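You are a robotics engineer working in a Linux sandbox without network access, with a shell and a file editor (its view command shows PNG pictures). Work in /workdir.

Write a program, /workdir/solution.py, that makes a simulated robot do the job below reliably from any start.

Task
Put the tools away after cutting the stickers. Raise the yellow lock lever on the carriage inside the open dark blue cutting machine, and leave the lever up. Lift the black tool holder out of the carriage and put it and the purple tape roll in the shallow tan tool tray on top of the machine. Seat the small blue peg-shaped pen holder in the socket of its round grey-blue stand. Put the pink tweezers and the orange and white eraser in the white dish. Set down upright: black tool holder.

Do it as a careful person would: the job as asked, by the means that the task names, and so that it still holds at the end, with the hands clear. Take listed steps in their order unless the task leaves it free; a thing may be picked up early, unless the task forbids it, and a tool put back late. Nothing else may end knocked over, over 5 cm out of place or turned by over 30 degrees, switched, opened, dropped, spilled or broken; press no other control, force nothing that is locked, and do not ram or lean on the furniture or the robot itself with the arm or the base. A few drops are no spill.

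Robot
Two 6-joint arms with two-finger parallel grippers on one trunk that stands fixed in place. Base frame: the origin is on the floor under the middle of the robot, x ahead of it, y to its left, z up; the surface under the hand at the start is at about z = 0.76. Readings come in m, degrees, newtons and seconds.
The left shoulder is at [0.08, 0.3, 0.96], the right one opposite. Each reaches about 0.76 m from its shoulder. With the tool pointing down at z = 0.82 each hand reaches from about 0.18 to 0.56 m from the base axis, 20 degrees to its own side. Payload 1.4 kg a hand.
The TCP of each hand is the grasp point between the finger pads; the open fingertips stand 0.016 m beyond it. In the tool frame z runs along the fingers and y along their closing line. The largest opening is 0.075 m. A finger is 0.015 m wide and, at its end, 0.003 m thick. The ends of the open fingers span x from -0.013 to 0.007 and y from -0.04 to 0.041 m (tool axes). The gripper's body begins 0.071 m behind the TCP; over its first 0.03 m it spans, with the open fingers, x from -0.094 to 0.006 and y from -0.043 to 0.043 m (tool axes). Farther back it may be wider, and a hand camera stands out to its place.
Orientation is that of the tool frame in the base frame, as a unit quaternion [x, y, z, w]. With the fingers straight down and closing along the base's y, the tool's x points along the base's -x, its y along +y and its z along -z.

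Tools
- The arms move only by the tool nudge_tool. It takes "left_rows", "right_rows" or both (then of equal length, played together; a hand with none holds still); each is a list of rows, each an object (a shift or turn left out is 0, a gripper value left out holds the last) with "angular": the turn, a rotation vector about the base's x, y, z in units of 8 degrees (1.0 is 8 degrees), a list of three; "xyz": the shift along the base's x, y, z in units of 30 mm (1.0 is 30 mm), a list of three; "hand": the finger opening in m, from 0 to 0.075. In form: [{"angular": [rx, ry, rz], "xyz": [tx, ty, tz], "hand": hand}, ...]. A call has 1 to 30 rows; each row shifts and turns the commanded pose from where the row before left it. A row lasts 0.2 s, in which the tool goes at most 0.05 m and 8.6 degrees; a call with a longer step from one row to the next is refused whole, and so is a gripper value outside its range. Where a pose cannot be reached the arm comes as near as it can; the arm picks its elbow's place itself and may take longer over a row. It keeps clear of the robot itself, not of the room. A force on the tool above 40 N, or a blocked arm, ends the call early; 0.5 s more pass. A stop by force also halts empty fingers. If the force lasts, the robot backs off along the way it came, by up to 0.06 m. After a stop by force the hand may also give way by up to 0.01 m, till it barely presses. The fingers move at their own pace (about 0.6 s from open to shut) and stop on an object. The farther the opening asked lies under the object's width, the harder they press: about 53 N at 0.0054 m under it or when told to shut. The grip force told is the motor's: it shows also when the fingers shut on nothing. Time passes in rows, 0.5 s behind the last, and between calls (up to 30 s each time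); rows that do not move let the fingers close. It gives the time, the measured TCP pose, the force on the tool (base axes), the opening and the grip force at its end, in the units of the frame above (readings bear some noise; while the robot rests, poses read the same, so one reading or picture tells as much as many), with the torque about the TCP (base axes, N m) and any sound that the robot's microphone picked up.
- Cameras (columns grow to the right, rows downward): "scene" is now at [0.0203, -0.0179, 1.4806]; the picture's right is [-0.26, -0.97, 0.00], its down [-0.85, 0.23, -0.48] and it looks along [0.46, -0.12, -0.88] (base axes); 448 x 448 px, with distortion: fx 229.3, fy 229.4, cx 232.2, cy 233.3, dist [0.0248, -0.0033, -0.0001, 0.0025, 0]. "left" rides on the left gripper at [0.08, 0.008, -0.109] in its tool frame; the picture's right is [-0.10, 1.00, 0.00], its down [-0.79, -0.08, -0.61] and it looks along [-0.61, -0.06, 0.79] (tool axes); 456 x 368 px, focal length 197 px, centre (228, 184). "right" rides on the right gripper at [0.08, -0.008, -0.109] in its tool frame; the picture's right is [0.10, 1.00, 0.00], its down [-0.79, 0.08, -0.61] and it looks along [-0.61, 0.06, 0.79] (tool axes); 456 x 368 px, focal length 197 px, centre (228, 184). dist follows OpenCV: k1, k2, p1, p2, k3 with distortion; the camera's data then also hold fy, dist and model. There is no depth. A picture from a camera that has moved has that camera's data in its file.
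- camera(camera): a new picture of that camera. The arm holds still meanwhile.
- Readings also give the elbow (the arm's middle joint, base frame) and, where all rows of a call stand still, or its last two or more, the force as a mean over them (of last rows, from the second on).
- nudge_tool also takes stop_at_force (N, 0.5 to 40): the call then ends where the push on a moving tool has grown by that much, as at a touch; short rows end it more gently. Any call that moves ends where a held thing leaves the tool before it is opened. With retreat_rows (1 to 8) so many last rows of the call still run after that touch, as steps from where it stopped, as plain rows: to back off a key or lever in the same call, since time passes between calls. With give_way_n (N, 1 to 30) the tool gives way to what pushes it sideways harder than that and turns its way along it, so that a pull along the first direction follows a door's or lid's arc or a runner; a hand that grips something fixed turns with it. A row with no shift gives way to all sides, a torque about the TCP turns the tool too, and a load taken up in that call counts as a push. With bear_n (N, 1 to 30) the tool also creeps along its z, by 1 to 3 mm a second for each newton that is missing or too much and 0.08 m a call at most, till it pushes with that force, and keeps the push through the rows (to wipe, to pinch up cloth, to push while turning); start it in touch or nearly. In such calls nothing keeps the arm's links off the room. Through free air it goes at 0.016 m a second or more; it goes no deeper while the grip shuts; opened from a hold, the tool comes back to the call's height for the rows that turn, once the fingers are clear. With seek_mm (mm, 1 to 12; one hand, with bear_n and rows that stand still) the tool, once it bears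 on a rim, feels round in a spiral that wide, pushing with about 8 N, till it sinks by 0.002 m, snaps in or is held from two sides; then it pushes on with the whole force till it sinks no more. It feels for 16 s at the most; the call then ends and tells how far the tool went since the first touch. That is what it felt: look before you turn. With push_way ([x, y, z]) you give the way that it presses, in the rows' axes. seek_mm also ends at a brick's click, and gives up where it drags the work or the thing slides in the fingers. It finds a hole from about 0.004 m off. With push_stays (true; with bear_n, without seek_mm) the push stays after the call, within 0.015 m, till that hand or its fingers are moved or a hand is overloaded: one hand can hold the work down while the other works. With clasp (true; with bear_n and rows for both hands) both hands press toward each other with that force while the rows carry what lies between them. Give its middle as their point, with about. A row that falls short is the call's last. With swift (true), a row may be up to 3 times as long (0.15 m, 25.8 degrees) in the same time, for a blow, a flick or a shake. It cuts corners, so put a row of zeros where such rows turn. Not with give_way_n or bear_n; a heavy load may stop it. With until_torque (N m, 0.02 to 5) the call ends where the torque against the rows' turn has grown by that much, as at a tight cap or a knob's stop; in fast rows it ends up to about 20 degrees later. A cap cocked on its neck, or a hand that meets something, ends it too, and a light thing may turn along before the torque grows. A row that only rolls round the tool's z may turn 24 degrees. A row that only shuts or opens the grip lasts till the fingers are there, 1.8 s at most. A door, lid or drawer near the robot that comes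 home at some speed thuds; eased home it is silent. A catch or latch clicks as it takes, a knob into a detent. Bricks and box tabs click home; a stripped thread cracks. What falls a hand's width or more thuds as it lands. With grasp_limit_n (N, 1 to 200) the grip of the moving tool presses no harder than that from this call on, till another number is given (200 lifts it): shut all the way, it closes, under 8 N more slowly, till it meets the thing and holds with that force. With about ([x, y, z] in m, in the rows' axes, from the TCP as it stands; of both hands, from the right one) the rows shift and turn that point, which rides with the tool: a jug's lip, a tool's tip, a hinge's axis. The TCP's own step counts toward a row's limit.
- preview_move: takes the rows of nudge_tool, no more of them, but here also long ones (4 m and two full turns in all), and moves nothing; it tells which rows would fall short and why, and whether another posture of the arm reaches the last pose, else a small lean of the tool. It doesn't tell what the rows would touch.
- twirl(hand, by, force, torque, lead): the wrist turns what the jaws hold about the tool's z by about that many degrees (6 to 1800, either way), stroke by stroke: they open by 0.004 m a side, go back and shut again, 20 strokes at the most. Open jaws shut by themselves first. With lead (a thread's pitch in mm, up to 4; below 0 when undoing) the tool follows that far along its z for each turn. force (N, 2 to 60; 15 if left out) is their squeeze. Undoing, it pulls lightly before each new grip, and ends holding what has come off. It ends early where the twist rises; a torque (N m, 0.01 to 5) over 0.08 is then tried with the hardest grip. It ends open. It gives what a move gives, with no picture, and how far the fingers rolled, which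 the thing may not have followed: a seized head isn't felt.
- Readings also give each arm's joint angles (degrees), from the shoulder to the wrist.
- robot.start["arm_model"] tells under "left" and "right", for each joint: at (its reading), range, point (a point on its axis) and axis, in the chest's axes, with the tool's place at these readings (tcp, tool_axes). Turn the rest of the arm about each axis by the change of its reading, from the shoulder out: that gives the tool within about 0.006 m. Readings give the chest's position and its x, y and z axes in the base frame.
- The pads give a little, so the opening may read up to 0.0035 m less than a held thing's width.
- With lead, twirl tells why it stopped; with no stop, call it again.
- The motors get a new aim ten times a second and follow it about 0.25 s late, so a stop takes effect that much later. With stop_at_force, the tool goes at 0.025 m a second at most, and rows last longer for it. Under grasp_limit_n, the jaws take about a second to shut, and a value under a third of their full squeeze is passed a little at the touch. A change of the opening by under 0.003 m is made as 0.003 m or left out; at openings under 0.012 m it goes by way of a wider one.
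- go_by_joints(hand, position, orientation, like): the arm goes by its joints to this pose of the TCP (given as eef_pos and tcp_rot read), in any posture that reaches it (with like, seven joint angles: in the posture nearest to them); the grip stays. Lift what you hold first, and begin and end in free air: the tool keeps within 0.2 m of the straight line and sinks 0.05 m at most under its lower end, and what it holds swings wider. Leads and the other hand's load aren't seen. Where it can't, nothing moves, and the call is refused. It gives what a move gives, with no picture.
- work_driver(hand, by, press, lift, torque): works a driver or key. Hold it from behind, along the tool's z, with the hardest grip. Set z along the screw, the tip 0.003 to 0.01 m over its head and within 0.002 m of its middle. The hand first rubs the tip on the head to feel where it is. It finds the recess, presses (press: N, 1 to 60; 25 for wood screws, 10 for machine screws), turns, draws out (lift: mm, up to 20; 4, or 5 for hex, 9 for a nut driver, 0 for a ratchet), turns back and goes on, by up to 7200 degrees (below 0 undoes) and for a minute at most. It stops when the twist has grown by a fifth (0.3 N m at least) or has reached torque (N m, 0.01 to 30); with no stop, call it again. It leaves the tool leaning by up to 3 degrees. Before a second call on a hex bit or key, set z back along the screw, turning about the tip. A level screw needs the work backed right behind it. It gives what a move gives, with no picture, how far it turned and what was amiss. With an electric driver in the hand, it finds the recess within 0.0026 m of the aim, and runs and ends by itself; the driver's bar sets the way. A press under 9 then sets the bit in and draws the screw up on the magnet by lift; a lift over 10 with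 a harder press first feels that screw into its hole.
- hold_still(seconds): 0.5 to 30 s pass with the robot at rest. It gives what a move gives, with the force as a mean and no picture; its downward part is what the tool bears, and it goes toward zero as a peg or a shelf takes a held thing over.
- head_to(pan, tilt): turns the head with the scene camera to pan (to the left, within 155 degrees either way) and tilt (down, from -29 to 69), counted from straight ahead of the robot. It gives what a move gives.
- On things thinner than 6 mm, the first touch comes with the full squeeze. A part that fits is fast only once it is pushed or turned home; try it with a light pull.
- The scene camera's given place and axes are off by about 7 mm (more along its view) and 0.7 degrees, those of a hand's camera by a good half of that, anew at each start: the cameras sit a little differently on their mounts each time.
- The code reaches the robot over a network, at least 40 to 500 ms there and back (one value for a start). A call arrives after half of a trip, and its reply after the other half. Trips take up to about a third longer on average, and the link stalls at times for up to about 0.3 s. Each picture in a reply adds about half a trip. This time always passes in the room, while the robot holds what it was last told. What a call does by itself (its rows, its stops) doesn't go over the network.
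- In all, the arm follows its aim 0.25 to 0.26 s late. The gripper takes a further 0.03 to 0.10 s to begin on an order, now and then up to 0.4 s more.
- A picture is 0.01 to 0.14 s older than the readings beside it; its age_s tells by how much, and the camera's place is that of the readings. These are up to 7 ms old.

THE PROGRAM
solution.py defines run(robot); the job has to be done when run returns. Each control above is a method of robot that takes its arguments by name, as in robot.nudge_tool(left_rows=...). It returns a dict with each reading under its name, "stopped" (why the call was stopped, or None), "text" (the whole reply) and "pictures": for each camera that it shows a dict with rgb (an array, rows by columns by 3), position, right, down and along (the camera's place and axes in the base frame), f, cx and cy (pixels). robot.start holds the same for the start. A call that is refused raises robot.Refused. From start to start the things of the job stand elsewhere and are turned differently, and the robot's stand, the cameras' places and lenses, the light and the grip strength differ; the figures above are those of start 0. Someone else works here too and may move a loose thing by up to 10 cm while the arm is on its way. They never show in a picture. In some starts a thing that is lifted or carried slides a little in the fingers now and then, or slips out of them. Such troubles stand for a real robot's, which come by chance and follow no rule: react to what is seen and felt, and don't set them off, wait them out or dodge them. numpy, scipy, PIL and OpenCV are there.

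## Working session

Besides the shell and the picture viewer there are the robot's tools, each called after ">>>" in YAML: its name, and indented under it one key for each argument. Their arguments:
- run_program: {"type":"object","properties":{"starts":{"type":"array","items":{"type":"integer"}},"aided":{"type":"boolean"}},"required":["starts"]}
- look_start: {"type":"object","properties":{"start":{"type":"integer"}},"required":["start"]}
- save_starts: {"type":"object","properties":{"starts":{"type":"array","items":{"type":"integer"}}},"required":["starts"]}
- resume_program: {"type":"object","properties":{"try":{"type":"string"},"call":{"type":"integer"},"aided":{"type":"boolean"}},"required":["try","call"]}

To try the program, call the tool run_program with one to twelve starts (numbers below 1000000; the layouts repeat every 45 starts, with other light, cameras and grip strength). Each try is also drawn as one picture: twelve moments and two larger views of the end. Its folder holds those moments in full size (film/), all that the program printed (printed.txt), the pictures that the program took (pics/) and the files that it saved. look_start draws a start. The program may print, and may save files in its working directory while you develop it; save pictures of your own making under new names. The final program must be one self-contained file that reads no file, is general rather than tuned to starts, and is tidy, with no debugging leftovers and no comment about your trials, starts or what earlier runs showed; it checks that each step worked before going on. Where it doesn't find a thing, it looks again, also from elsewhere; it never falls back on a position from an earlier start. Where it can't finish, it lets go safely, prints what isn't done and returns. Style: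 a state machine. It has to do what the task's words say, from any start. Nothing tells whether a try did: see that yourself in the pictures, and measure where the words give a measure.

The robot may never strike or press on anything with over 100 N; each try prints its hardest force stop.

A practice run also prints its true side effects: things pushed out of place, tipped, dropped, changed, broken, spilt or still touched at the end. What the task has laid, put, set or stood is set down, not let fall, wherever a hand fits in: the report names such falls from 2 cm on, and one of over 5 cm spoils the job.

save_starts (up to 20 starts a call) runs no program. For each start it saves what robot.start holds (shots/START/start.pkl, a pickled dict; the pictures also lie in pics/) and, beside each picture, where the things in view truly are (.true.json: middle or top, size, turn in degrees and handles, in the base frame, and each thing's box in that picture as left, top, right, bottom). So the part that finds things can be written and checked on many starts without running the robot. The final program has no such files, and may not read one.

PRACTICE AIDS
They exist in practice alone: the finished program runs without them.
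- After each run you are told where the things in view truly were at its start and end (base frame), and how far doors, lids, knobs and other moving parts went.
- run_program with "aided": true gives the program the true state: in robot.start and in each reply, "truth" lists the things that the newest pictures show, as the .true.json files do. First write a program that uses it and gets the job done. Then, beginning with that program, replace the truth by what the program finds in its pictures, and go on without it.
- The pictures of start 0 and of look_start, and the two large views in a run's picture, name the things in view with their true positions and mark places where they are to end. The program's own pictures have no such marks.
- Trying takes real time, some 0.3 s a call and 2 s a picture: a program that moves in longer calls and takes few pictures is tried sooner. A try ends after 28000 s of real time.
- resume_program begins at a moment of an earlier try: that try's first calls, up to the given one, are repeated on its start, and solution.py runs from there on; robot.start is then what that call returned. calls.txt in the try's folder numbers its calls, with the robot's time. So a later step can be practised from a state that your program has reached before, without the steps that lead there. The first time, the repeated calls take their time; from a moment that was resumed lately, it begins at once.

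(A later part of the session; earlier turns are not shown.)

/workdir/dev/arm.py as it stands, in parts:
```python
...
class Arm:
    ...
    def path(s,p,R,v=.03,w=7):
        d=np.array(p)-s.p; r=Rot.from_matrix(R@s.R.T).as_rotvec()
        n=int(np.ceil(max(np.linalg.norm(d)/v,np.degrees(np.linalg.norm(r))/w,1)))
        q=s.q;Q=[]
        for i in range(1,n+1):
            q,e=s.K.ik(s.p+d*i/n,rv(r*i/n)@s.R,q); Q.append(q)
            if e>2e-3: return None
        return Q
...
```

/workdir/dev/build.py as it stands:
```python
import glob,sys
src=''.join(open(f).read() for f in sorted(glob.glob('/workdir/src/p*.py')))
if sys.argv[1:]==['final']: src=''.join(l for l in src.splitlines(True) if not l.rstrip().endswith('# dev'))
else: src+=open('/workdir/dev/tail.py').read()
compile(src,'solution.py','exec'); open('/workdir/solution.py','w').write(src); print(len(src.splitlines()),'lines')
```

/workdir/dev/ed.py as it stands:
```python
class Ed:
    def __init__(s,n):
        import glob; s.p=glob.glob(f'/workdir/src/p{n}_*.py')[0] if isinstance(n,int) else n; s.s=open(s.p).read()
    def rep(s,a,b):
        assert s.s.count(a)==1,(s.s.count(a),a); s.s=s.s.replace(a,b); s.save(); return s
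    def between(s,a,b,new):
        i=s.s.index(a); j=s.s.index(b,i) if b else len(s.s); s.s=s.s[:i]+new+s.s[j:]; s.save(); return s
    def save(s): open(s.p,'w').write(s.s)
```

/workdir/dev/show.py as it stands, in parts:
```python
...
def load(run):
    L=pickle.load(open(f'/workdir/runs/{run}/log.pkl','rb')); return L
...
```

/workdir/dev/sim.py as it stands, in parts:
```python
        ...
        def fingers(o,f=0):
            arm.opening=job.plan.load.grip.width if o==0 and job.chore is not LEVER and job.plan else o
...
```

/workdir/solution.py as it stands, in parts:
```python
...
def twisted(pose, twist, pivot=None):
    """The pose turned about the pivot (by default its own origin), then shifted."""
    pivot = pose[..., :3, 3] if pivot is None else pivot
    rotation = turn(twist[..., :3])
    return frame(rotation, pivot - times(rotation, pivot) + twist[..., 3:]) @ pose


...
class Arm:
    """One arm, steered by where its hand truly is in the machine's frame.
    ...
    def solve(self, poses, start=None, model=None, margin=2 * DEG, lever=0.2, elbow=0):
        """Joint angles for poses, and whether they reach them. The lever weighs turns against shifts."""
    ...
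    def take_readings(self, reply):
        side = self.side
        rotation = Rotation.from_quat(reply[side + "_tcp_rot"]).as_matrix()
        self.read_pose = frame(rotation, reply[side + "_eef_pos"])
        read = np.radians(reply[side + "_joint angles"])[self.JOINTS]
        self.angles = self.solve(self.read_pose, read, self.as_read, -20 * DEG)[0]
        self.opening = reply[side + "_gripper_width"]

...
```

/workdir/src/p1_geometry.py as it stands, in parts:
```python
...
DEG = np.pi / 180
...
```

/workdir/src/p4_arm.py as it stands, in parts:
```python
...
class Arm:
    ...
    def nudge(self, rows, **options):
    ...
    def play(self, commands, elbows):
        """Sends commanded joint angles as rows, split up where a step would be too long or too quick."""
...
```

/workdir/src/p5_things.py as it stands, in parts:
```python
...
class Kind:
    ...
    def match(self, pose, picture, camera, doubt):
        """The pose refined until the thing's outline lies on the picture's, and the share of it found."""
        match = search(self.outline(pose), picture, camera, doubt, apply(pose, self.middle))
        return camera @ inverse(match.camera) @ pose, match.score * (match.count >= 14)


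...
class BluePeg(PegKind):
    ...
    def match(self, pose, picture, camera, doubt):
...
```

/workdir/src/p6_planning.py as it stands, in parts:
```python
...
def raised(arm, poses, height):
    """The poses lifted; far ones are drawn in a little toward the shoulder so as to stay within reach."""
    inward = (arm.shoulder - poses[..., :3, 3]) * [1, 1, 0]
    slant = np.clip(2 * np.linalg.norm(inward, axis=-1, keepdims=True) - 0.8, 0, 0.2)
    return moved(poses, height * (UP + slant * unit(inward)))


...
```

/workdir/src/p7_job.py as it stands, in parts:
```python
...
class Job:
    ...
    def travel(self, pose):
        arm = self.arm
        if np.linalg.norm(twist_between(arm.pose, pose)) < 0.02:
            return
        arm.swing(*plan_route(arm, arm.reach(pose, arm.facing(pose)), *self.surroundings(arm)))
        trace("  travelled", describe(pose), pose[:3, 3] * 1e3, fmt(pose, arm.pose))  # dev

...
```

```bash
cd /workdir; cat > dev/t91.py <<'EOF'
import pickle,sys,re
L=pickle.load(open(f'runs/{sys.argv[1]}/log.pkl','rb'))
import collections
for i,(n,kw,o) in enumerate(L):
    if n!='nudge_tool' or isinstance(o,str): continue
    lines=[l for l in o['text'].split('\n') if not re.match(r'(t|left_|right_|chest|head)',l)]
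    side='left' if 'left_rows' in kw else 'right'
    if any(l.strip() for l in lines) and i>=int(sys.argv[2]) and i<=int(sys.argv[3]): print(i,side,len(kw[side+'_rows']),' | '.join(lines)[:260])
EOF
python dev/t91.py 037_start79 0 300 | awk '{k=$0; sub(/^[0-9]+ [a-z]+ [0-9]+ /,"",k); if (length(k)>60) print}' | head -30; python dev/t91.py 037_start79 0 12 | head -4; grep "travelled\|== " runs/037_start79/out.txt | head -60 | cut -c1-110
```

```text
1 left 6 left joints allow a turn about the tool's z of: [60.0, -180.0]
2 left 21 left joints allow a turn about the tool's z of: [110.0, -120.0]
4 left 30 left joints allow a turn about the tool's z of: [120.0, -120.0]
5 right 6 right joints allow a turn about the tool's z of: [120.0, -120.0]
6 right 17 right joints allow a turn about the tool's z of: [120.0, -110.0]
8 right 25 right joints allow a turn about the tool's z of: [120.0, -120.0]
19 left 30 left joints allow a turn about the tool's z of: [120.0, -120.0]
20 left 9 left joints allow a turn about the tool's z of: [120.0, -120.0]
22 left 19 left joints allow a turn about the tool's z of: [120.0, -120.0]
24 left 2 left joints allow a turn about the tool's z of: [120.0, -120.0]
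25 left 5 left joints allow a turn about the tool's z of: [120.0, -120.0]
27 left 11 left joints allow a turn about the tool's z of: [120.0, -120.0]
29 left 2 left joints allow a turn about the tool's z of: [120.0, -120.0]
30 left 2 left joints allow a turn about the tool's z of: [120.0, -120.0]
31 left 2 left joints allow a turn about the tool's z of: [120.0, -120.0]
32 left 4 left joints allow a turn about the tool's z of: [120.0, -120.0]
34 left 2 left joints allow a turn about the tool's z of: [120.0, -120.0]
35 left 2 left joints allow a turn about the tool's z of: [120.0, -120.0]
36 left 2 left joints allow a turn about the tool's z of: [120.0, -120.0]
37 left 12 left joints allow a turn about the tool's z of: [120.0, -110.0]
38 left 5 left joints allow a turn about the tool's z of: [120.0, -110.0]
39 left 4 left joints allow a turn about the tool's z of: [120.0, -110.0] | heard: click
40 left 14 left joints allow a turn about the tool's z of: [120.0, -120.0]
42 left 7 left joints allow a turn about the tool's z of: [130.0, -100.0]
43 left 2 left joints allow a turn about the tool's z of: [130.0, -100.0]
45 left 8 left joints allow a turn about the tool's z of: [130.0, -100.0]
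47 left 3 left joints allow a turn about the tool's z of: [130.0, -100.0]
48 left 2 left joints allow a turn about the tool's z of: [130.0, -100.0]
49 left 2 left joints allow a turn about the tool's z of: [130.0, -100.0]
50 left 8 left joints allow a turn about the tool's z of: [130.0, -100.0]
1 left 6 left joints allow a turn about the tool's z of: [60.0, -180.0]
2 left 21 left joints allow a turn about the tool's z of: [110.0, -120.0]
4 left 30 left joints allow a turn about the tool's z of: [120.0, -120.0]
5 right 6 right joints allow a turn about the tool's z of: [120.0, -120.0]
  0    0 == prepare None
  8   26 == survey None
 18   38 == choose None
 18   38 == unlock lever
 20   48   travelled -15/34 [ -58.    25.5 1000. ] [-0.4 -0.4  0.   2.  -0.   1.1]
 22   53   travelled -15/61 [-86.5  13.6 905.8] [ 0.   0.3  0.1 -1.4  0.6  0.7]
 41   82 == choose lever
 41   82 == approach black tool holder
 41   82 == extract black tool holder
 42   85   travelled -0/50 [-53.3  10.4 874.1] [-0.1 -0.4 -0.1  0.9 -0.4  1. ]
 57  108 == carry black tool holder
 58  112   travelled -50/50 [ 55.9  38.2 981.1] [ 0.5  0.1  0.5 -0.6  0.4 -0.8]
 59  112 == set_down black tool holder
 67  124 == check black tool holder
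 68  127   travelled -15/34 [ -45.9   61.1 1031. ] [ 0.  -0.   0.  -0.1 -0.1 -1.3]
 70  128 == survey black tool holder
 82  151 == choose black tool holder
 82  151 == approach tape roll
 83  160   travelled -0/22 [-194.   402.2  930. ] [ 0.1  0.   0.1  0.7  1.3 -0.7]
 85  162   travelled -30/32 [-137.8  403.7  839.1] [ 0.8 -0.2 -0.1  1.5  4.1  3.1]
 86  162 == grasp tape roll
 96  179 == carry tape roll
 98  187   travelled 10/32 [ 58.5 129.3 949.8] [-0.3  0.  -0.1  1.   0.2 -1.5]
 99  187 == set_down tape roll
110  205 == check tape roll
111  207   travelled -0/34 [  13.   130.  1013.5] [-0.1 -0.2 -0.   1.  -0.6 -1.9]
112  207 == survey tape roll
124  229 == choose tape roll
124  229 == approach pen holder
125  236   travelled -15/22 [-267.6  367.8  930. ] [ 0.3 -0.   0.3  0.8  0.1  0.4]
127  239   travelled -20/23 [-224.4  331.5  873.1] [-0.  -0.2  0.   0.8 -0.6 -0.4]
128  239 == grasp pen holder
136  251 == carry pen holder
137  257   travelled -50/23 [-241.8  104.8  862.5] [-0.   0.2 -0.1  0.  -0.4 -0.4]
138  257 == seat pen holder
153  284 == check pen holder
154  286   travelled -60/22 [-269.   150.9  930. ] [ 0.1 -0.3  0.1  0.5  0.7 -0.2]
156  288 == survey pen holder
168  308 == choose pen holder
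168  308 == approach tweezers
168  308 == hunt tweezers
171  324   travelled -105/22 [-344.5  -82.   930. ] [-0.2 -0.   0.3  0.9  0.6 -0.1]
172  324 == approach tweezers
177  351   travelled 90/22 [-353.1 -244.5 1000. ] [ 0.5 -0.4  0.2  0.1  2.   2. ]
178  351 == drag tweezers
183  390   travelled 45/-25 [-346.8 -137.8  843.5] [ 0.4 -0.3  0.3  3.7 -3.1 38.4]
191  411 == survey tweezers
195  425 == choose tweezers
195  425 == approach tweezers
197  440   travelled 60/22 [-351.5 -219.8  930. ] [ 0.3 -0.1 -0.2  0.8  0.3  0.8]
199  446   travelled 67/-22 [-314.9 -156.3  838. ] [ 1.1  0.2  0.   0.1  0.3 15.5]
200  446 == grasp tweezers
217  472 == recover tweezers
218  475 == survey tweezers
222  489 == choose tweezers
222  489 == approach tweezers
225  506   travelled -60/22 [-351.7 -117.4  930. ] [0.3 0.  0.2 0.2 1.1 1.1]
228  513   travelled -114/44 [-307.2 -142.7  836.5] [ 0.6 -0.3  0.1 -1.   1.   0.3]
229  513 == grasp tweezers
242  532 == carry tweezers
```

```bash
cd /workdir; cat > dev/t92.py <<'EOF'
import pickle,sys,re,numpy as np
sys.path.insert(0,'/workdir'); import importlib.util
spec=importlib.util.spec_from_file_location('s','/workdir/solution.py'); S=importlib.util.module_from_spec(spec); spec.loader.exec_module(S)
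L=pickle.load(open(f'runs/{sys.argv[1]}/log.pkl','rb')); side=sys.argv[2]; a,b=int(sys.argv[3]),int(sys.argv[4])
class R: start=L[0][2]
arm=S.Arm(R,side); cmd=arm.read_pose.copy()
for i,(n,kw,o) in enumerate(L):
    if n!='nudge_tool' or isinstance(o,str) or side+'_rows' not in kw: continue
    for r in kw[side+'_rows']:
        cmd=S.twisted(cmd,np.r_[np.array(r.get('angular',[0,0,0]))*8*S.DEG,np.array(r.get('xyz',[0,0,0]))*.03])
    arm.take_readings(o)
    if o['stopped']: cmd=arm.read_pose.copy()
    q=arm.solve(cmd,arm.angles,arm.as_read,-20*S.DEG)[0]
    extra=' | '.join(l for l in o['text'].split('\n') if not re.match(r'(t|left_|right_|chest|head|left joints allow|right joints allow)',l))
    if a<=i<=b: print(i,len(kw[side+'_rows']),'tcp',np.round(arm.read_pose[:3,3]*1e3),'q',np.round(np.degrees(arm.angles)),'cmd-q',np.round(np.degrees(q-arm.angles),1),'F',o[side+'_ft_force'],extra[:200])
print(np.degrees(arm.limits))
EOF
python dev/t92.py 037_start79 right 0 290 | cut -c1-220 | awk 'NR<=12 || NR%3==0 || /[a-z]{5}/'; python dev/t92.py 037_start79 left 168 196 | cut -c1-260
```

```text
5 6 tcp [ 398. -304.  984.] q [-0. 25. 74. 82. 90. -0.] cmd-q [ 0.1  0.8 -0.6  0.3 -0.1 -0. ] F [-0.7, -0.5, 0.3] 
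6 17 tcp [ 450. -329. 1104.] q [ -6. -14. 108.  25.  85.  -3.] cmd-q [-0.2 -0.3  0.3 -0.5 -0.3 -0.3] F [3.4, -0.7, 2.1] 
8 25 tcp [ 183. -562.  998.] q [-65.   5.  95.  71.  90.   0.] cmd-q [-0.5  0.5 -0.5  0.4 -0.1  0. ] F [-2.7, 4.6, -4.1] 
176 30 tcp [ 297. -212. 1003.] q [ 19. -10. 108.  65.  82. -20.] cmd-q [ 0.3 -0.1 -0.1  0.1 -0.1 -0.4] F [2.1, -0.6, 1.6] 
177 22 tcp [ 172.  -88. 1002.] q [ 60. -17. 114.  63.  79. -29.] cmd-q [-0.1 -0.6  0.5 -0.1 -0.4 -0.3] F [1.6, 1.1, 0.3] 
179 30 tcp [ 309. -409. 1002.] q [-24.  -2. 101.  69.  86. -10.] cmd-q [-0.2  0.3 -0.4  0.3  0.5  0.6] F [-1.1, 1.2, -0.9] 
180 22 tcp [ 182. -562.  999.] q [-65.   5.  94.  71.  90.   0.] cmd-q [-0.3  0.4 -0.2 -0.1  0.1  0.2] F [-2.0, 5.2, -3.1] 
196 30 tcp [ 327. -219.  962.] q [ 17.  -7. 115.  52.  91.   3.] cmd-q [ 0.  -0.6  0.5 -0.3 -0.2 -0.3] F [4.3, -0.3, 0.8] 
197 25 tcp [173. -54. 938.] q [ 66. -14. 128.  40.  92.   5.] cmd-q [ 0.3 -0.4  0.5 -0.3  0.   0.1] F [1.3, -0.6, 1.2] 
199 28 tcp [207.   7. 851.] q [65. 47. 73. 77. 90. -3.] cmd-q [ 0.   2.7  0.9 -1.9  0.3  0.1] F [-0.3, -0.7, 2.4] right hand out of reach, approached as far as the arm can: row 26 (row 26: the arm would meet the robot's 
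201 2 tcp [207.   5. 848.] q [65. 48. 74. 77. 90. -3.] cmd-q [ 0.1  2.4  0.7 -1.8  0.2  0. ] F [-1.0, -2.1, -0.4] 
202 8 tcp [204.   4. 809.] q [65. 50. 78. 70. 91. -3.] cmd-q [ 0.2  2.9  0.2 -1.8  0.1  0.3] F [0.6, -1.2, 2.1] 
206 5 tcp [205.   6. 806.] q [65. 51. 77. 69. 91. -2.] cmd-q [ 0.2  2.8 -0.3 -1.6  0.1  0.3] F [-3.6, -6.3, 1.1] 
209 4 tcp [205.   8. 803.] q [66. 52. 77. 69. 91. -2.] cmd-q [ 0.1  2.7  0.3 -1.8  0.1  0.2] F [1.2, 0.2, 0.4] 
212 3 tcp [204.   6. 782.] q [65. 54. 78. 66. 91. -2.] cmd-q [ 0.2  2.6 -0.1 -1.4  0.2  0.2] F [-0.9, -4.2, 1.7] 
215 2 tcp [204.   4. 785.] q [65. 54. 78. 67. 91. -2.] cmd-q [ 0.1  1.1 -0.  -1.2 -0.  -0.1] F [0.5, 2.2, -1.2] 
218 9 tcp [208.  12. 827.] q [65. 51. 72. 75. 91. -2.] cmd-q [ 0.2  1.1  0.4 -1.3 -0.   0.1] F [-0.6, -1.4, -1.1] 
259 28 tcp [ 244. -311.  948.] q [  0. -24. 130.  70.  79. -91.] cmd-q [ 0.5 -0.3  3.9 -3.5  0.7  0.3] F [0.4, -0.7, 1.4] 
263 3 tcp [ 228. -248.  843.] q [  1.  10. 133.  51.  81.  29.] cmd-q [-0.5  3.3  1.6 -3.7 -0.  -0.4] F [-0.9, -0.7, 1.5] 
268 4 tcp [ 224. -254.  800.] q [ -0.  17. 137.  40.  81.  28.] cmd-q [-0.6  4.   0.5 -3.6  0.  -0.9] F [-0.3, 0.7, 1.7] 
271 4 tcp [ 222. -254.  798.] q [ -0.  18. 137.  40.  81.  28.] cmd-q [-0.7  3.5  0.4 -3.7 -0.2 -0.6] F [0.6, 0.2, -1.8] 
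274 7 tcp [ 223. -255.  781.] q [ -0.  21. 138.  35.  81.  28.] cmd-q [-0.7  4.1  0.4 -3.5 -0.2 -0.6] F [-0.6, 0.2, 3.2] 
277 4 tcp [ 225. -254.  780.] q [ -0.  21. 138.  35.  81.  28.] cmd-q [-0.2  4.4  0.3 -3.1 -0.1 -0.4] F [-0.4, -1.5, 2.8] 
280 5 tcp [ 224. -255.  773.] q [ -1.  23. 138.  33.  81.  28.] cmd-q [-0.6  4.9  0.6 -5.  -0.3 -0.6] F [-1.5, -0.5, 7.5] 
283 2 tcp [ 225. -255.  788.] q [ -0.  19. 138.  37.  81.  28.] cmd-q [-0.3  3.4  0.4 -3.3 -0.2 -0.4] F [-1.2, -0.1, -0.7] 
288 28 tcp [ 243. -317.  946.] q [ -2. -25. 131.  69.  79. -92.] cmd-q [ 0.8 -0.3  3.9 -3.7  0.6  0.4] F [-1.6, 0.0, -0.5] 
 [ 173.  118.  175.   88.  178.  118.]]
169 30 tcp [336. 328. 962.] q [ -7.  -3. 111.  59.  81. -25.] cmd-q [ 0.2 -0.5  0.4 -0.4 -0.1 -0.3] F [2.1, 1.0, 0.7] 
170 30 tcp [188.  64. 930.] q [ 58.  -8. 124.  48.  74. -46.] cmd-q [ 0.5 -0.3  0.2 -0.2 -0.1 -0.1] F [1.8, -3.1, 1.8] 
171 1 tcp [186.  64. 929.] q [ 58.  -9. 124.  48.  74. -46.] cmd-q [ 0.4 -0.1  0.1 -0.1 -0.1 -0. ] F [-0.8, 0.3, -0.6] 
173 30 tcp [322. 398. 969.] q [-22.  -1. 108.  61.  83. -21.] cmd-q [-0.2  0.5 -0.4  0.2  0.3  0.6] F [-4.9, -1.9, -2.2] 
174 30 tcp [  73.  590. 1000.] q [-87.   4.  95.  71.  90.  -0.] cmd-q [-0.2  0.7 -0.7  0.4  0.2  0.5] F [0.7, -0.2, -1.6] 
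175 1 tcp [  71.  590. 1001.] q [-88.   4.  95.  71.  90.  -0.] cmd-q [-0.   0.5 -0.6  0.2  0.4  0.5] F [0.3, -3.8, -1.7] 
181 30 tcp [355. 259. 956.] q [ -7.   5. 108.  62.  75.  54.] cmd-q [ 0.2  0.5 -0.1 -0.  -0.3  0.2] F [-1.8, 1.7, 0.1] 
182 30 tcp [184.   6. 882.] q [ 47.  12. 123.  43.  65.  91.] cmd-q [ 0.1  5.1  5.1 -9.5 -0.5 -0. ] F [0.1, 0.4, 0.9] left hand out of reach, approached as far as the arm can: row 24 (row 24: the arm would meet the robot's body; short by 0.009 m and 0.0 degree
183 1 tcp [184.   6. 881.] q [ 47.  12. 123.  43.  65.  91.] cmd-q [ 0.1  5.2  5.2 -9.7 -0.5 -0. ] F [0.4, 0.0, 1.7] 
184 2 tcp [184.   6. 880.] q [ 47.  12. 123.  43.  65.  91.] cmd-q [ 0.1  5.1  5.  -9.5 -0.5 -0.1] F [0.5, 0.1, 0.7] 
186 2 tcp [183.   6. 879.] q [ 47.  13. 123.  43.  65.  91.] cmd-q [ 0.1  4.9  4.9 -9.4 -0.2  0.1] F [-1.2, 0.9, 1.0] 
187 25 tcp [180.   7. 789.] q [ 47.  27. 130.  21.  64.  91.] cmd-q [ 0.1  8.2  1.7 -9.1 -0.4 -0.1] F [0.4, -0.3, 1.3] 
188 6 tcp [180.   7. 783.] q [ 47.  28. 130.  20.  64.  90.] cmd-q [ 0.2  8.5  1.5 -9.5  0.2  0.2] F [-0.6, 2.7, 6.1] 
189 4 tcp [179.   6. 783.] q [ 47.  28. 130.  20.  63.  91.] cmd-q [  0.1   8.9   1.6 -10.1   0.7   0.3] F [-2.1, 1.6, 5.7] 
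190 19 tcp [226.  15. 782.] q [ 39.  34. 121.  28.  62.  81.] cmd-q [-0.2  7.2  1.3 -8.5  1.3 -0.1] F [-5.9, 1.4, 2.6] 
191 10 tcp [226.  15. 832.] q [ 39.  26. 119.  38.  62.  81.] cmd-q [-0.2  4.8  2.7 -8.2  0.1 -0.1] F [0.3, -0.1, -2.7] 
192 30 tcp [313. 479. 933.] q [-44.  13. 102.  60.  80.  28.] cmd-q [-1.   1.3  6.2 -8.3  0.  -1.2] F [0.9, 0.3, -1.4] 
193 23 tcp [  72.  591. 1001.] q [-88.   5.  94.  72.  90.  -0.] cmd-q [-0.8 -0.2  8.1 -8.6  0.3 -0.8] F [1.1, 4.1, 0.7] 
[[-148.  -88.   21.  -88.    2. -118.]
 [ 173.  118.  175.   88.  178.  118.]]
```

```bash
cd /workdir; python - <<'EOF'
import pickle,glob,re
for r in sorted(glob.glob('runs/0[123][0-9]_start*')):
    try: L=pickle.load(open(r+'/log.pkl','rb'))
    except Exception: continue
    for i,(n,kw,o) in enumerate(L):
        if n=='nudge_tool' and not isinstance(o,str) and ('out of reach' in o['text'] or 'commanded pose' in o['text']) and int(r[5:8])>=20:
            side='left' if 'left_rows' in kw else 'right'
            t=[l for l in o['text'].split('\n') if 'out of reach' in l or 'commanded pose' in l]
            print(r[5:],i,len(kw[side+'_rows']),o[side+'_eef_pos'],[k for k in o if not k.startswith(('left','right','chest','head'))] if 'start79' in r and i==199 else '',' '.join(t)[:420])
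EOF
```

```text
021_start2 197 8 [0.7931, -0.3273, 0.8182]  stopped in row 8 (right hand): the held thing left the tool; the commanded pose is now the measured one
025_start34 250 30 [0.1711, -0.0167, 0.8762]  right hand out of reach, approached as far as the arm can: row 26 (row 26: the arm would meet the robot's body; short by 0.012 m and 1.0 degrees)
025_start34 253 8 [0.1702, -0.0163, 0.876]  right hand out of reach, approached as far as the arm can: row 6 (row 6: the arm would meet the robot's body; short by 0.019 m and 0.0 degrees)
025_start34 255 12 [0.1701, -0.0165, 0.8755]  right hand out of reach, approached as far as the arm can: row 2 (row 2: the arm would meet the robot's body; short by 0.006 m and 0.0 degrees)
025_start34 257 27 [0.1702, -0.0165, 0.8757]  right hand out of reach, approached as far as the arm can: row 5 (row 5: the arm would meet the robot's body; short by 0.003 m and 0.0 degrees)
025_start34 258 27 [0.1704, -0.0169, 0.8731]  right hand out of reach, approached as far as the arm can: row 6 (row 6: the arm would meet the robot's body; short by 0.004 m and 0.0 degrees)
025_start34 259 27 [0.1704, -0.0169, 0.8731]  right hand out of reach, approached as far as the arm can: row 6 (row 6: the arm would meet the robot's body; short by 0.004 m and 0.0 degrees)
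025_start34 260 27 [0.1703, -0.0169, 0.8731]  right hand out of reach, approached as far as the arm can: row 6 (row 6: the arm would meet the robot's body; short by 0.004 m and 0.0 degrees)
025_start34 261 27 [0.1703, -0.0169, 0.8731]  right hand out of reach, approached as far as the arm can: row 6 (row 6: the arm would meet the robot's body; short by 0.004 m and 0.0 degrees)
025_start34 262 27 [0.1703, -0.0169, 0.8731]  right hand out of reach, approached as far as the arm can: row 6 (row 6: the arm would meet the robot's body; short by 0.004 m and 0.0 degrees)
025_start34 263 26 [0.1703, -0.0169, 0.8731]  right hand out of reach, approached as far as the arm can: row 4 (row 4: the arm would meet the robot's body; short by 0.003 m and 0.0 degrees)
025_start34 264 30 [0.1703, -0.0169, 0.8731]  right hand out of reach, approached as far as the arm can: row 2 (row 2: the arm would meet the robot's body; short by 0.006 m and 1.0 degrees)
025_start34 266 30 [0.1703, -0.0169, 0.873]  right hand out of reach, approached as far as the arm can: row 2 (row 2: the arm would meet the robot's body; short by 0.006 m and 1.0 degrees)
025_start34 268 30 [0.1702, -0.0168, 0.873]  right hand out of reach, approached as far as the arm can: row 2 (row 2: the arm would meet the robot's body; short by 0.006 m and 1.0 degrees)
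025_start34 270 30 [0.1709, -0.0158, 0.8723]  right hand out of reach, approached as far as the arm can: row 2 (row 2: the arm would meet the robot's body; short by 0.005 m and 1.0 degrees)
025_start34 272 30 [0.171, -0.0159, 0.8722]  right hand out of reach, approached as far as the arm can: row 2 (row 2: the arm would meet the robot's body; short by 0.006 m and 1.0 degrees)
025_start34 274 30 [0.1711, -0.0159, 0.8722]  right hand out of reach, approached as far as the arm can: row 2 (row 2: the arm would meet the robot's body; short by 0.006 m and 1.0 degrees)
025_start34 276 30 [0.1711, -0.0158, 0.8722]  right hand out of reach, approached as far as the arm can: row 4 (row 4: the arm would meet the robot's body; short by 0.005 m and 1.0 degrees)
025_start34 277 26 [0.1717, -0.0156, 0.8717]  right hand out of reach, approached as far as the arm can: row 10 (row 10: the arm would meet the robot's body; short by 0.005 m and 1.0 degrees)
025_start34 288 30 [0.1684, -0.0139, 0.8775]  right hand out of reach, approached as far as the arm can: row 26 (row 26: the arm would meet the robot's body; short by 0.012 m and 1.0 degrees)
025_start34 291 8 [0.1725, -0.0171, 0.8761]  right hand out of reach, approached as far as the arm can: row 6 (row 6: the arm would meet the robot's body; short by 0.017 m and 0.0 degrees)
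025_start34 293 12 [0.1725, -0.0173, 0.876]  right hand out of reach, approached as far as the arm can: row 2 (row 2: the arm would meet the robot's body; short by 0.006 m and 0.0 degrees)
025_start34 295 27 [0.1721, -0.0175, 0.8747]  right hand out of reach, approached as far as the arm can: row 6 (row 6: the arm would meet the robot's body; short by 0.004 m and 0.0 degrees)
025_start34 296 27 [0.1718, -0.0174, 0.8746]  right hand out of reach, approached as far as the arm can: row 6 (row 6: the arm would meet the robot's body; short by 0.004 m and 0.0 degrees)
025_start34 297 27 [0.1719, -0.0174, 0.8745]  right hand out of reach, approached as far as the arm can: row 5 (row 5: the arm would meet the robot's body; short by 0.003 m and 0.0 degrees)
025_start34 298 27 [0.1719, -0.0173, 0.8745]  right hand out of reach, approached as far as the arm can: row 5 (row 5: the arm would meet the robot's body; short by 0.003 m and 0.0 degrees)
025_start34 299 27 [0.1719, -0.0173, 0.8745]  right hand out of reach, approached as far as the arm can: row 5 (row 5: the arm would meet the robot's body; short by 0.004 m and 0.0 degrees)
025_start34 300 27 [0.1727, -0.0167, 0.8733]  right hand out of reach, approached as far as the arm can: row 5 (row 5: the arm would meet the robot's body; short by 0.003 m and 0.0 degrees)
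025_start34 301 26 [0.1727, -0.0167, 0.8732]  right hand out of reach, approached as far as the arm can: row 4 (row 4: the arm would meet the robot's body; short by 0.003 m and 0.0 degrees)
025_start34 302 30 [0.1727, -0.0167, 0.8732]  right hand out of reach, approached as far as the arm can: row 2 (row 2: the arm would meet the robot's body; short by 0.006 m and 1.0 degrees)
025_start34 304 30 [0.1732, -0.0162, 0.873]  right hand out of reach, approached as far as the arm can: row 2 (row 2: the arm would meet the robot's body; short by 0.005 m and 1.0 degrees)
025_start34 306 30 [0.1728, -0.0163, 0.8731]  right hand out of reach, approached as far as the arm can: row 2 (row 2: the arm would meet the robot's body; short by 0.006 m and 1.0 degrees)
025_start34 308 30 [0.1733, -0.0158, 0.8732]  right hand out of reach, approached as far as the arm can: row 2 (row 2: the arm would meet the robot's body; short by 0.005 m and 1.0 degrees)
025_start34 310 30 [0.174, -0.0146, 0.8722]  right hand out of reach, approached as far as the arm can: row 2 (row 2: the arm would meet the robot's body; short by 0.006 m and 1.0 degrees)
025_start34 312 30 [0.1741, -0.0146, 0.8721]  right hand out of reach, approached as far as the arm can: row 2 (row 2: the arm would meet the robot's body; short by 0.006 m and 1.0 degrees)
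025_start34 314 30 [0.1742, -0.0146, 0.8721]  right hand out of reach, approached as far as the arm can: row 4 (row 4: the arm would meet the robot's body; short by 0.005 m and 1.0 degrees)
025_start34 315 26 [0.1742, -0.0146, 0.8721]  right hand out of reach, approached as far as the arm can: row 1 (row 1: the arm would meet the robot's body; short by 0.003 m and 0.0 degrees)
025_start34 326 25 [0.1699, -0.0141, 0.8765]  right hand out of reach, approached as far as the arm can: row 21 (row 21: the arm would meet the robot's body; short by 0.009 m and 0.0 degrees)
025_start34 328 8 [0.1707, -0.0169, 0.8771]  right hand out of reach, approached as far as the arm can: row 6 (row 6: the arm would meet the robot's body; short by 0.02 m and 0.0 degrees)
025_start34 330 12 [0.1707, -0.0176, 0.8753]  right hand out of reach, approached as far as the arm can: row 1 (row 1: the arm would meet the robot's body; short by 0.004 m and 0.0 degrees)
025_start34 332 27 [0.1708, -0.0176, 0.8753]  right hand out of reach, approached as far as the arm can: row 5 (row 5: the arm would meet the robot's body; short by 0.004 m and 0.0 degrees)
025_start34 333 27 [0.1705, -0.0176, 0.8746]  right hand out of reach, approached as far as the arm can: row 5 (row 5: the arm would meet the robot's body; short by 0.003 m and 0.0 degrees)
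025_start34 334 27 [0.1705, -0.0175, 0.8746]  right hand out of reach, approached as far as the arm can: row 5 (row 5: the arm would meet the robot's body; short by 0.003 m and 0.0 degrees)
025_start34 335 27 [0.1705, -0.0175, 0.8745]  right hand out of reach, approached as far as the arm can: row 6 (row 6: the arm would meet the robot's body; short by 0.004 m and 0.0 degrees)
025_start34 336 27 [0.1706, -0.0174, 0.8745]  right hand out of reach, approached as far as the arm can: row 5 (row 5: the arm would meet the robot's body; short by 0.003 m and 0.0 degrees)
025_start34 337 27 [0.1706, -0.0174, 0.8745]  right hand out of reach, approached as far as the arm can: row 5 (row 5: the arm would meet the robot's body; short by 0.003 m and 0.0 degrees)
025_start34 338 26 [0.1706, -0.0174, 0.8745]  right hand out of reach, approached as far as the arm can: row 4 (row 4: the arm would meet the robot's body; short by 0.004 m and 0.0 degrees)
025_start34 339 30 [0.1706, -0.0174, 0.8745]  right hand out of reach, approached as far as the arm can: row 2 (row 2: the arm would meet the robot's body; short by 0.005 m and 1.0 degrees)
025_start34 341 30 [0.1718, -0.016, 0.8743]  right hand out of reach, approached as far as the arm can: row 2 (row 2: the arm would meet the robot's body; short by 0.005 m and 1.0 degrees)
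025_start34 343 30 [0.1717, -0.0157, 0.8743]  right hand out of reach, approached as far as the arm can: row 2 (row 2: the arm would meet the robot's body; short by 0.005 m and 1.0 degrees)
025_start34 345 30 [0.1724, -0.0138, 0.8739]  right hand out of reach, approached as far as the arm can: row 2 (row 2: the arm would meet the robot's body; short by 0.005 m and 1.0 degrees)
025_start34 347 30 [0.1727, -0.0138, 0.8738]  right hand out of reach, approached as far as the arm can: row 2 (row 2: the arm would meet the robot's body; short by 0.005 m and 1.0 degrees)
025_start34 349 30 [0.1739, -0.0119, 0.8727]  right hand out of reach, approached as far as the arm can: row 2 (row 2: the arm would meet the robot's body; short by 0.005 m and 1.0 degrees)
025_start34 351 30 [0.1735, -0.0117, 0.8726]  right hand out of reach, approached as far as the arm can: row 3 (row 3: the arm would meet the robot's body; short by 0.005 m and 1.0 degrees)
025_start34 352 26 [0.1736, -0.0116, 0.8726]  right hand out of reach, approached as far as the arm can: row 5 (row 5: the arm would meet the robot's body; short by 0.003 m and 0.0 degrees)
025_start34 363 25 [0.1707, -0.0125, 0.8761]  right hand out of reach, approached as far as the arm can: row 21 (row 21: the arm would meet the robot's body; short by 0.008 m and 0.0 degrees)
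025_start34 365 8 [0.1698, -0.0158, 0.8763]  right hand out of reach, approached as far as the arm can: row 6 (row 6: the arm would meet the robot's body; short by 0.021 m and 0.0 degrees)
025_start34 367 12 [0.1706, -0.0161, 0.8761]  right hand out of reach, approached as far as the arm can: row 2 (row 2: the arm would meet the robot's body; short by 0.006 m and 0.0 degrees)
025_start34 369 27 [0.1707, -0.0162, 0.8746]  right hand out of reach, approached as far as the arm can: row 5 (row 5: the arm would meet the robot's body; short by 0.003 m and 0.0 degrees)
025_start34 370 27 [0.1707, -0.0162, 0.8746]  right hand out of reach, approached as far as the arm can: row 5 (row 5: the arm would meet the robot's body; short by 0.003 m and 0.0 degrees)
025_start34 371 27 [0.1707, -0.0162, 0.8746]  right hand out of reach, approached as far as the arm can: row 5 (row 5: the arm would meet the robot's body; short by 0.003 m and 0.0 degrees)
025_start34 372 27 [0.1707, -0.0162, 0.8746]  right hand out of reach, approached as far as the arm can: row 5 (row 5: the arm would meet the robot's body; short by 0.003 m and 0.0 degrees)
025_start34 373 27 [0.1708, -0.0162, 0.8745]  right hand out of reach, approached as far as the arm can: row 6 (row 6: the arm would meet the robot's body; short by 0.004 m and 0.0 degrees)
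025_start34 374 27 [0.1708, -0.0163, 0.8745]  right hand out of reach, approached as far as the arm can: row 6 (row 6: the arm would meet the robot's body; short by 0.004 m and 0.0 degrees)
025_start34 375 26 [0.1708, -0.0163, 0.8745]  right hand out of reach, approached as far as the arm can: row 4 (row 4: the arm would meet the robot's body; short by 0.004 m and 0.0 degrees)
025_start34 376 30 [0.1708, -0.0163, 0.8745]  right hand out of reach, approached as far as the arm can: row 2 (row 2: the arm would meet the robot's body; short by 0.005 m and 1.0 degrees)
025_start34 378 30 [0.171, -0.0151, 0.8739]  right hand out of reach, approached as far as the arm can: row 2 (row 2: the arm would meet the robot's body; short by 0.005 m and 1.0 degrees)
025_start34 380 30 [0.1715, -0.0154, 0.8739]  right hand out of reach, approached as far as the arm can: row 2 (row 2: the arm would meet the robot's body; short by 0.005 m and 1.0 degrees)
025_start34 382 30 [0.1715, -0.015, 0.8741]  right hand out of reach, approached as far as the arm can: row 2 (row 2: the arm would meet the robot's body; short by 0.005 m and 1.0 degrees)
025_start34 384 30 [0.1718, -0.0152, 0.8734]  right hand out of reach, approached as far as the arm can: row 2 (row 2: the arm would meet the robot's body; short by 0.005 m and 1.0 degrees)
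025_start34 386 30 [0.1721, -0.0154, 0.8734]  right hand out of reach, approached as far as the arm can: row 2 (row 2: the arm would meet the robot's body; short by 0.005 m and 1.0 degrees)
025_start34 388 30 [0.173, -0.0146, 0.8726]  right hand out of reach, approached as far as the arm can: row 3 (row 3: the arm would meet the robot's body; short by 0.005 m and 1.0 degrees)
025_start34 389 26 [0.173, -0.0146, 0.8726]  right hand out of reach, approached as far as the arm can: row 2 (row 2: the arm would meet the robot's body; short by 0.003 m and 0.0 degrees)
025_start34 400 25 [0.1705, -0.014, 0.877]  right hand out of reach, approached as far as the arm can: row 21 (row 21: the arm would meet the robot's body; short by 0.007 m and 0.0 degrees)
025_start34 402 8 [0.1752, -0.0168, 0.8776]  right hand out of reach, approached as far as the arm can: row 6 (row 6: the arm would meet the robot's body; short by 0.022 m and 0.0 degrees)
025_start34 404 12 [0.175, -0.0164, 0.8769]  right hand out of reach, approached as far as the arm can: row 2 (row 2: the arm would meet the robot's body; short by 0.006 m and 0.0 degrees)
025_start34 406 28 [0.1751, -0.0167, 0.8758]  right hand out of reach, approached as far as the arm can: row 5 (row 5: the arm would meet the robot's body; short by 0.003 m and 0.0 degrees)
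025_start34 407 27 [0.1751, -0.0167, 0.8758]  right hand out of reach, approached as far as the arm can: row 5 (row 5: the arm would meet the robot's body; short by 0.003 m and 0.0 degrees)
025_start34 408 27 [0.1751, -0.0168, 0.8757]  right hand out of reach, approached as far as the arm can: row 6 (row 6: the arm would meet the robot's body; short by 0.004 m and 0.0 degrees)
025_start34 409 27 [0.1751, -0.0168, 0.8757]  right hand out of reach, approached as far as the arm can: row 6 (row 6: the arm would meet the robot's body; short by 0.004 m and 0.0 degrees)
025_start34 410 27 [0.1751, -0.0168, 0.8756]  right hand out of reach, approached as far as the arm can: row 6 (row 6: the arm would meet the robot's body; short by 0.005 m and 0.0 degrees)
025_start34 411 27 [0.1752, -0.0168, 0.8756]  right hand out of reach, approached as far as the arm can: row 6 (row 6: the arm would meet the robot's body; short by 0.005 m and 0.0 degrees)
025_start34 412 26 [0.1756, -0.0162, 0.8752]  right hand out of reach, approached as far as the arm can: row 5 (row 5: the arm would meet the robot's body; short by 0.004 m and 0.0 degrees)
025_start34 413 30 [0.1756, -0.0163, 0.8751]  right hand out of reach, approached as far as the arm can: row 2 (row 2: the arm would meet the robot's body; short by 0.005 m and 1.0 degrees)
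025_start34 415 30 [0.1755, -0.0163, 0.8749]  right hand out of reach, approached as far as the arm can: row 6 (row 6: the arm would meet the robot's body; short by 0.004 m and 0.0 degrees)
025_start34 417 30 [0.1757, -0.0162, 0.8749]  right hand out of reach, approached as far as the arm can: row 6 (row 6: the arm would meet the robot's body; short by 0.004 m and 0.0 degrees)
025_start34 419 30 [0.1763, -0.0159, 0.8735]  right hand out of reach, approached as far as the arm can: row 6 (row 6: the arm would meet the robot's body; short by 0.004 m and 0.0 degrees)
025_start34 421 30 [0.1763, -0.0159, 0.8735]  right hand out of reach, approached as far as the arm can: row 5 (row 5: the arm would meet the robot's body; short by 0.003 m and 0.0 degrees)
025_start34 423 30 [0.1771, -0.0149, 0.8723]  right hand out of reach, approached as far as the arm can: row 2 (row 2: the arm would meet the robot's body; short by 0.005 m and 1.0 degrees)
025_start34 425 30 [0.1769, -0.0147, 0.8723]  right hand out of reach, approached as far as the arm can: row 3 (row 3: the arm would meet the robot's body; short by 0.005 m and 1.0 degrees)
025_start34 426 26 [0.1769, -0.0147, 0.8723]  right hand out of reach, approached as far as the arm can: row 2 (row 2: the arm would meet the robot's body; short by 0.003 m and 0.0 degrees)
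025_start35 83 30 [0.7198, 0.0742, 1.0014]  stopped in row 28 (left hand): the force on the tool passed its limit at 40 N (the readings are from after the stop); the commanded pose is now the measured one
025_start35 218 9 [0.3905, -0.1802, 0.8228]  stopped in row 6 (right hand): the held thing left the tool; the commanded pose is now the measured one
027_start34 181 30 [0.181, -0.0156, 0.8835]  left hand out of reach, approached as far as the arm can: row 24 (row 24: the arm would meet the robot's body; short by 0.008 m and 0.0 degrees)
032_start25 265 9 [0.1079, 0.6453, 0.8165]  stopped in row 5 (left hand): the held thing left the tool; the commanded pose is now the measured one
032_start34 269 30 [0.3043, 0.4428, 0.9232]  stopped in row 14 (left hand): the held thing left the tool; the commanded pose is now the measured one
034_start47 200 3 [0.7936, -0.3222, 0.8266]  stopped in row 3 (right hand): the held thing left the tool; the commanded pose is now the measured one
037_start79 182 30 [0.184, 0.006, 0.8815]  left hand out of reach, approached as far as the arm can: row 24 (row 24: the arm would meet the robot's body; short by 0.009 m and 0.0 degrees)
037_start79 199 28 [0.2068, 0.0066, 0.8508] ['stopped', 'text', 't', 'truth', 'pictures'] right hand out of reach, approached as far as the arm can: row 26 (row 26: the arm would meet the robot's body; short by 0.006 m and 0.0 degrees)
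```

```bash
cd /workdir; python - <<'EOF'
import pickle,glob,re,collections
C=collections.Counter()
for r in sorted(glob.glob('runs/0[0-9][0-9]_start*')):
    try: L=pickle.load(open(r+'/log.pkl','rb'))
    except Exception: continue
    for x in L:
        n,kw,o=x[:3]
        if n=='nudge_tool' and isinstance(o,dict):
            for l in o['text'].split('\n'):
                if not re.match(r'(t:|left_|right_|chest|head pan|left joints allow|right joints allow)',l): C[re.sub(r'left|right','S',re.sub(r'-?[\d.]+','#',l))[:230]]+=1
        elif isinstance(o,str): C['REFUSED '+re.sub(r'-?[\d.]+','#',o)[:150]]+=1
for k,v in C.most_common(16): print(v,k)
EOF
```

```text
476 stops so far: #, the hardest at # N
102 heard: click
93 S hand out of reach, approached as far as the arm can: row # (row #: the arm would meet the robot's body; short by # m and # degrees)
6 stopped in row # (S hand): the held thing S the tool; the commanded pose is now the measured one
5 REFUSED row # steps farther than a row can; nothing moved
4 stopped in row # (S hand): the force on the tool changed by as much as was asked; the commanded pose now lies on the row's line, as far along as the tool got
2 stopped in row # (S hand): the force on the tool passed its limit at # N (the readings are from after the stop); the commanded pose is now the measured one
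2 heard: thud
1 stopped in row # (S hand): the arm was blocked; the commanded pose is now the measured one
```

```bash
cd /workdir; python - <<'EOF'
import sys; sys.path.insert(0,'dev')
from ed import Ed
e=Ed(4)
e.rep("""        self.play(np.array(commands), np.r_[self.angles[2], path[:, 2]])
        behind = anchor - self.angles
        if learn and abs(behind).max() > 4.5 * DEG:
""","""        complete = self.play(np.array(commands), np.r_[self.angles[2], path[:, 2]])
        behind = anchor - self.angles
        if not complete or learn and abs(behind).max() > 4.5 * DEG:
""")
e.rep('''        """Sends commanded joint angles as rows, split up where a step would be too long or too quick."""
''','''        """Sends commanded joint angles as rows that are short and slow enough; tells if none fell short."""
''')
e.rep("""        for first in range(0, len(rows), 30):
            self.nudge(rows[first:first + 30])
        self.command = commands[-1]
""","""        replies = [self.nudge(rows[first:first + 30]) for first in range(0, len(rows), 30)]
        self.command = commands[-1]
        return not any("out of reach" in reply["text"] for reply in replies)
""")
e=Ed(7)
e.rep("""        self.travel(raised(arm, start, 0.06))
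        arm.fingers(0.04)
""","""        arm.fingers(0.04)
        self.travel(raised(arm, start, 0.06))
""")
EOF
grep -n "text" dev/sim.py | head; python dev/build.py
```

```text
3:import core,io,contextlib,copy as _c
69:    with contextlib.redirect_stdout(io.StringIO()): job.run()
2197 lines
```

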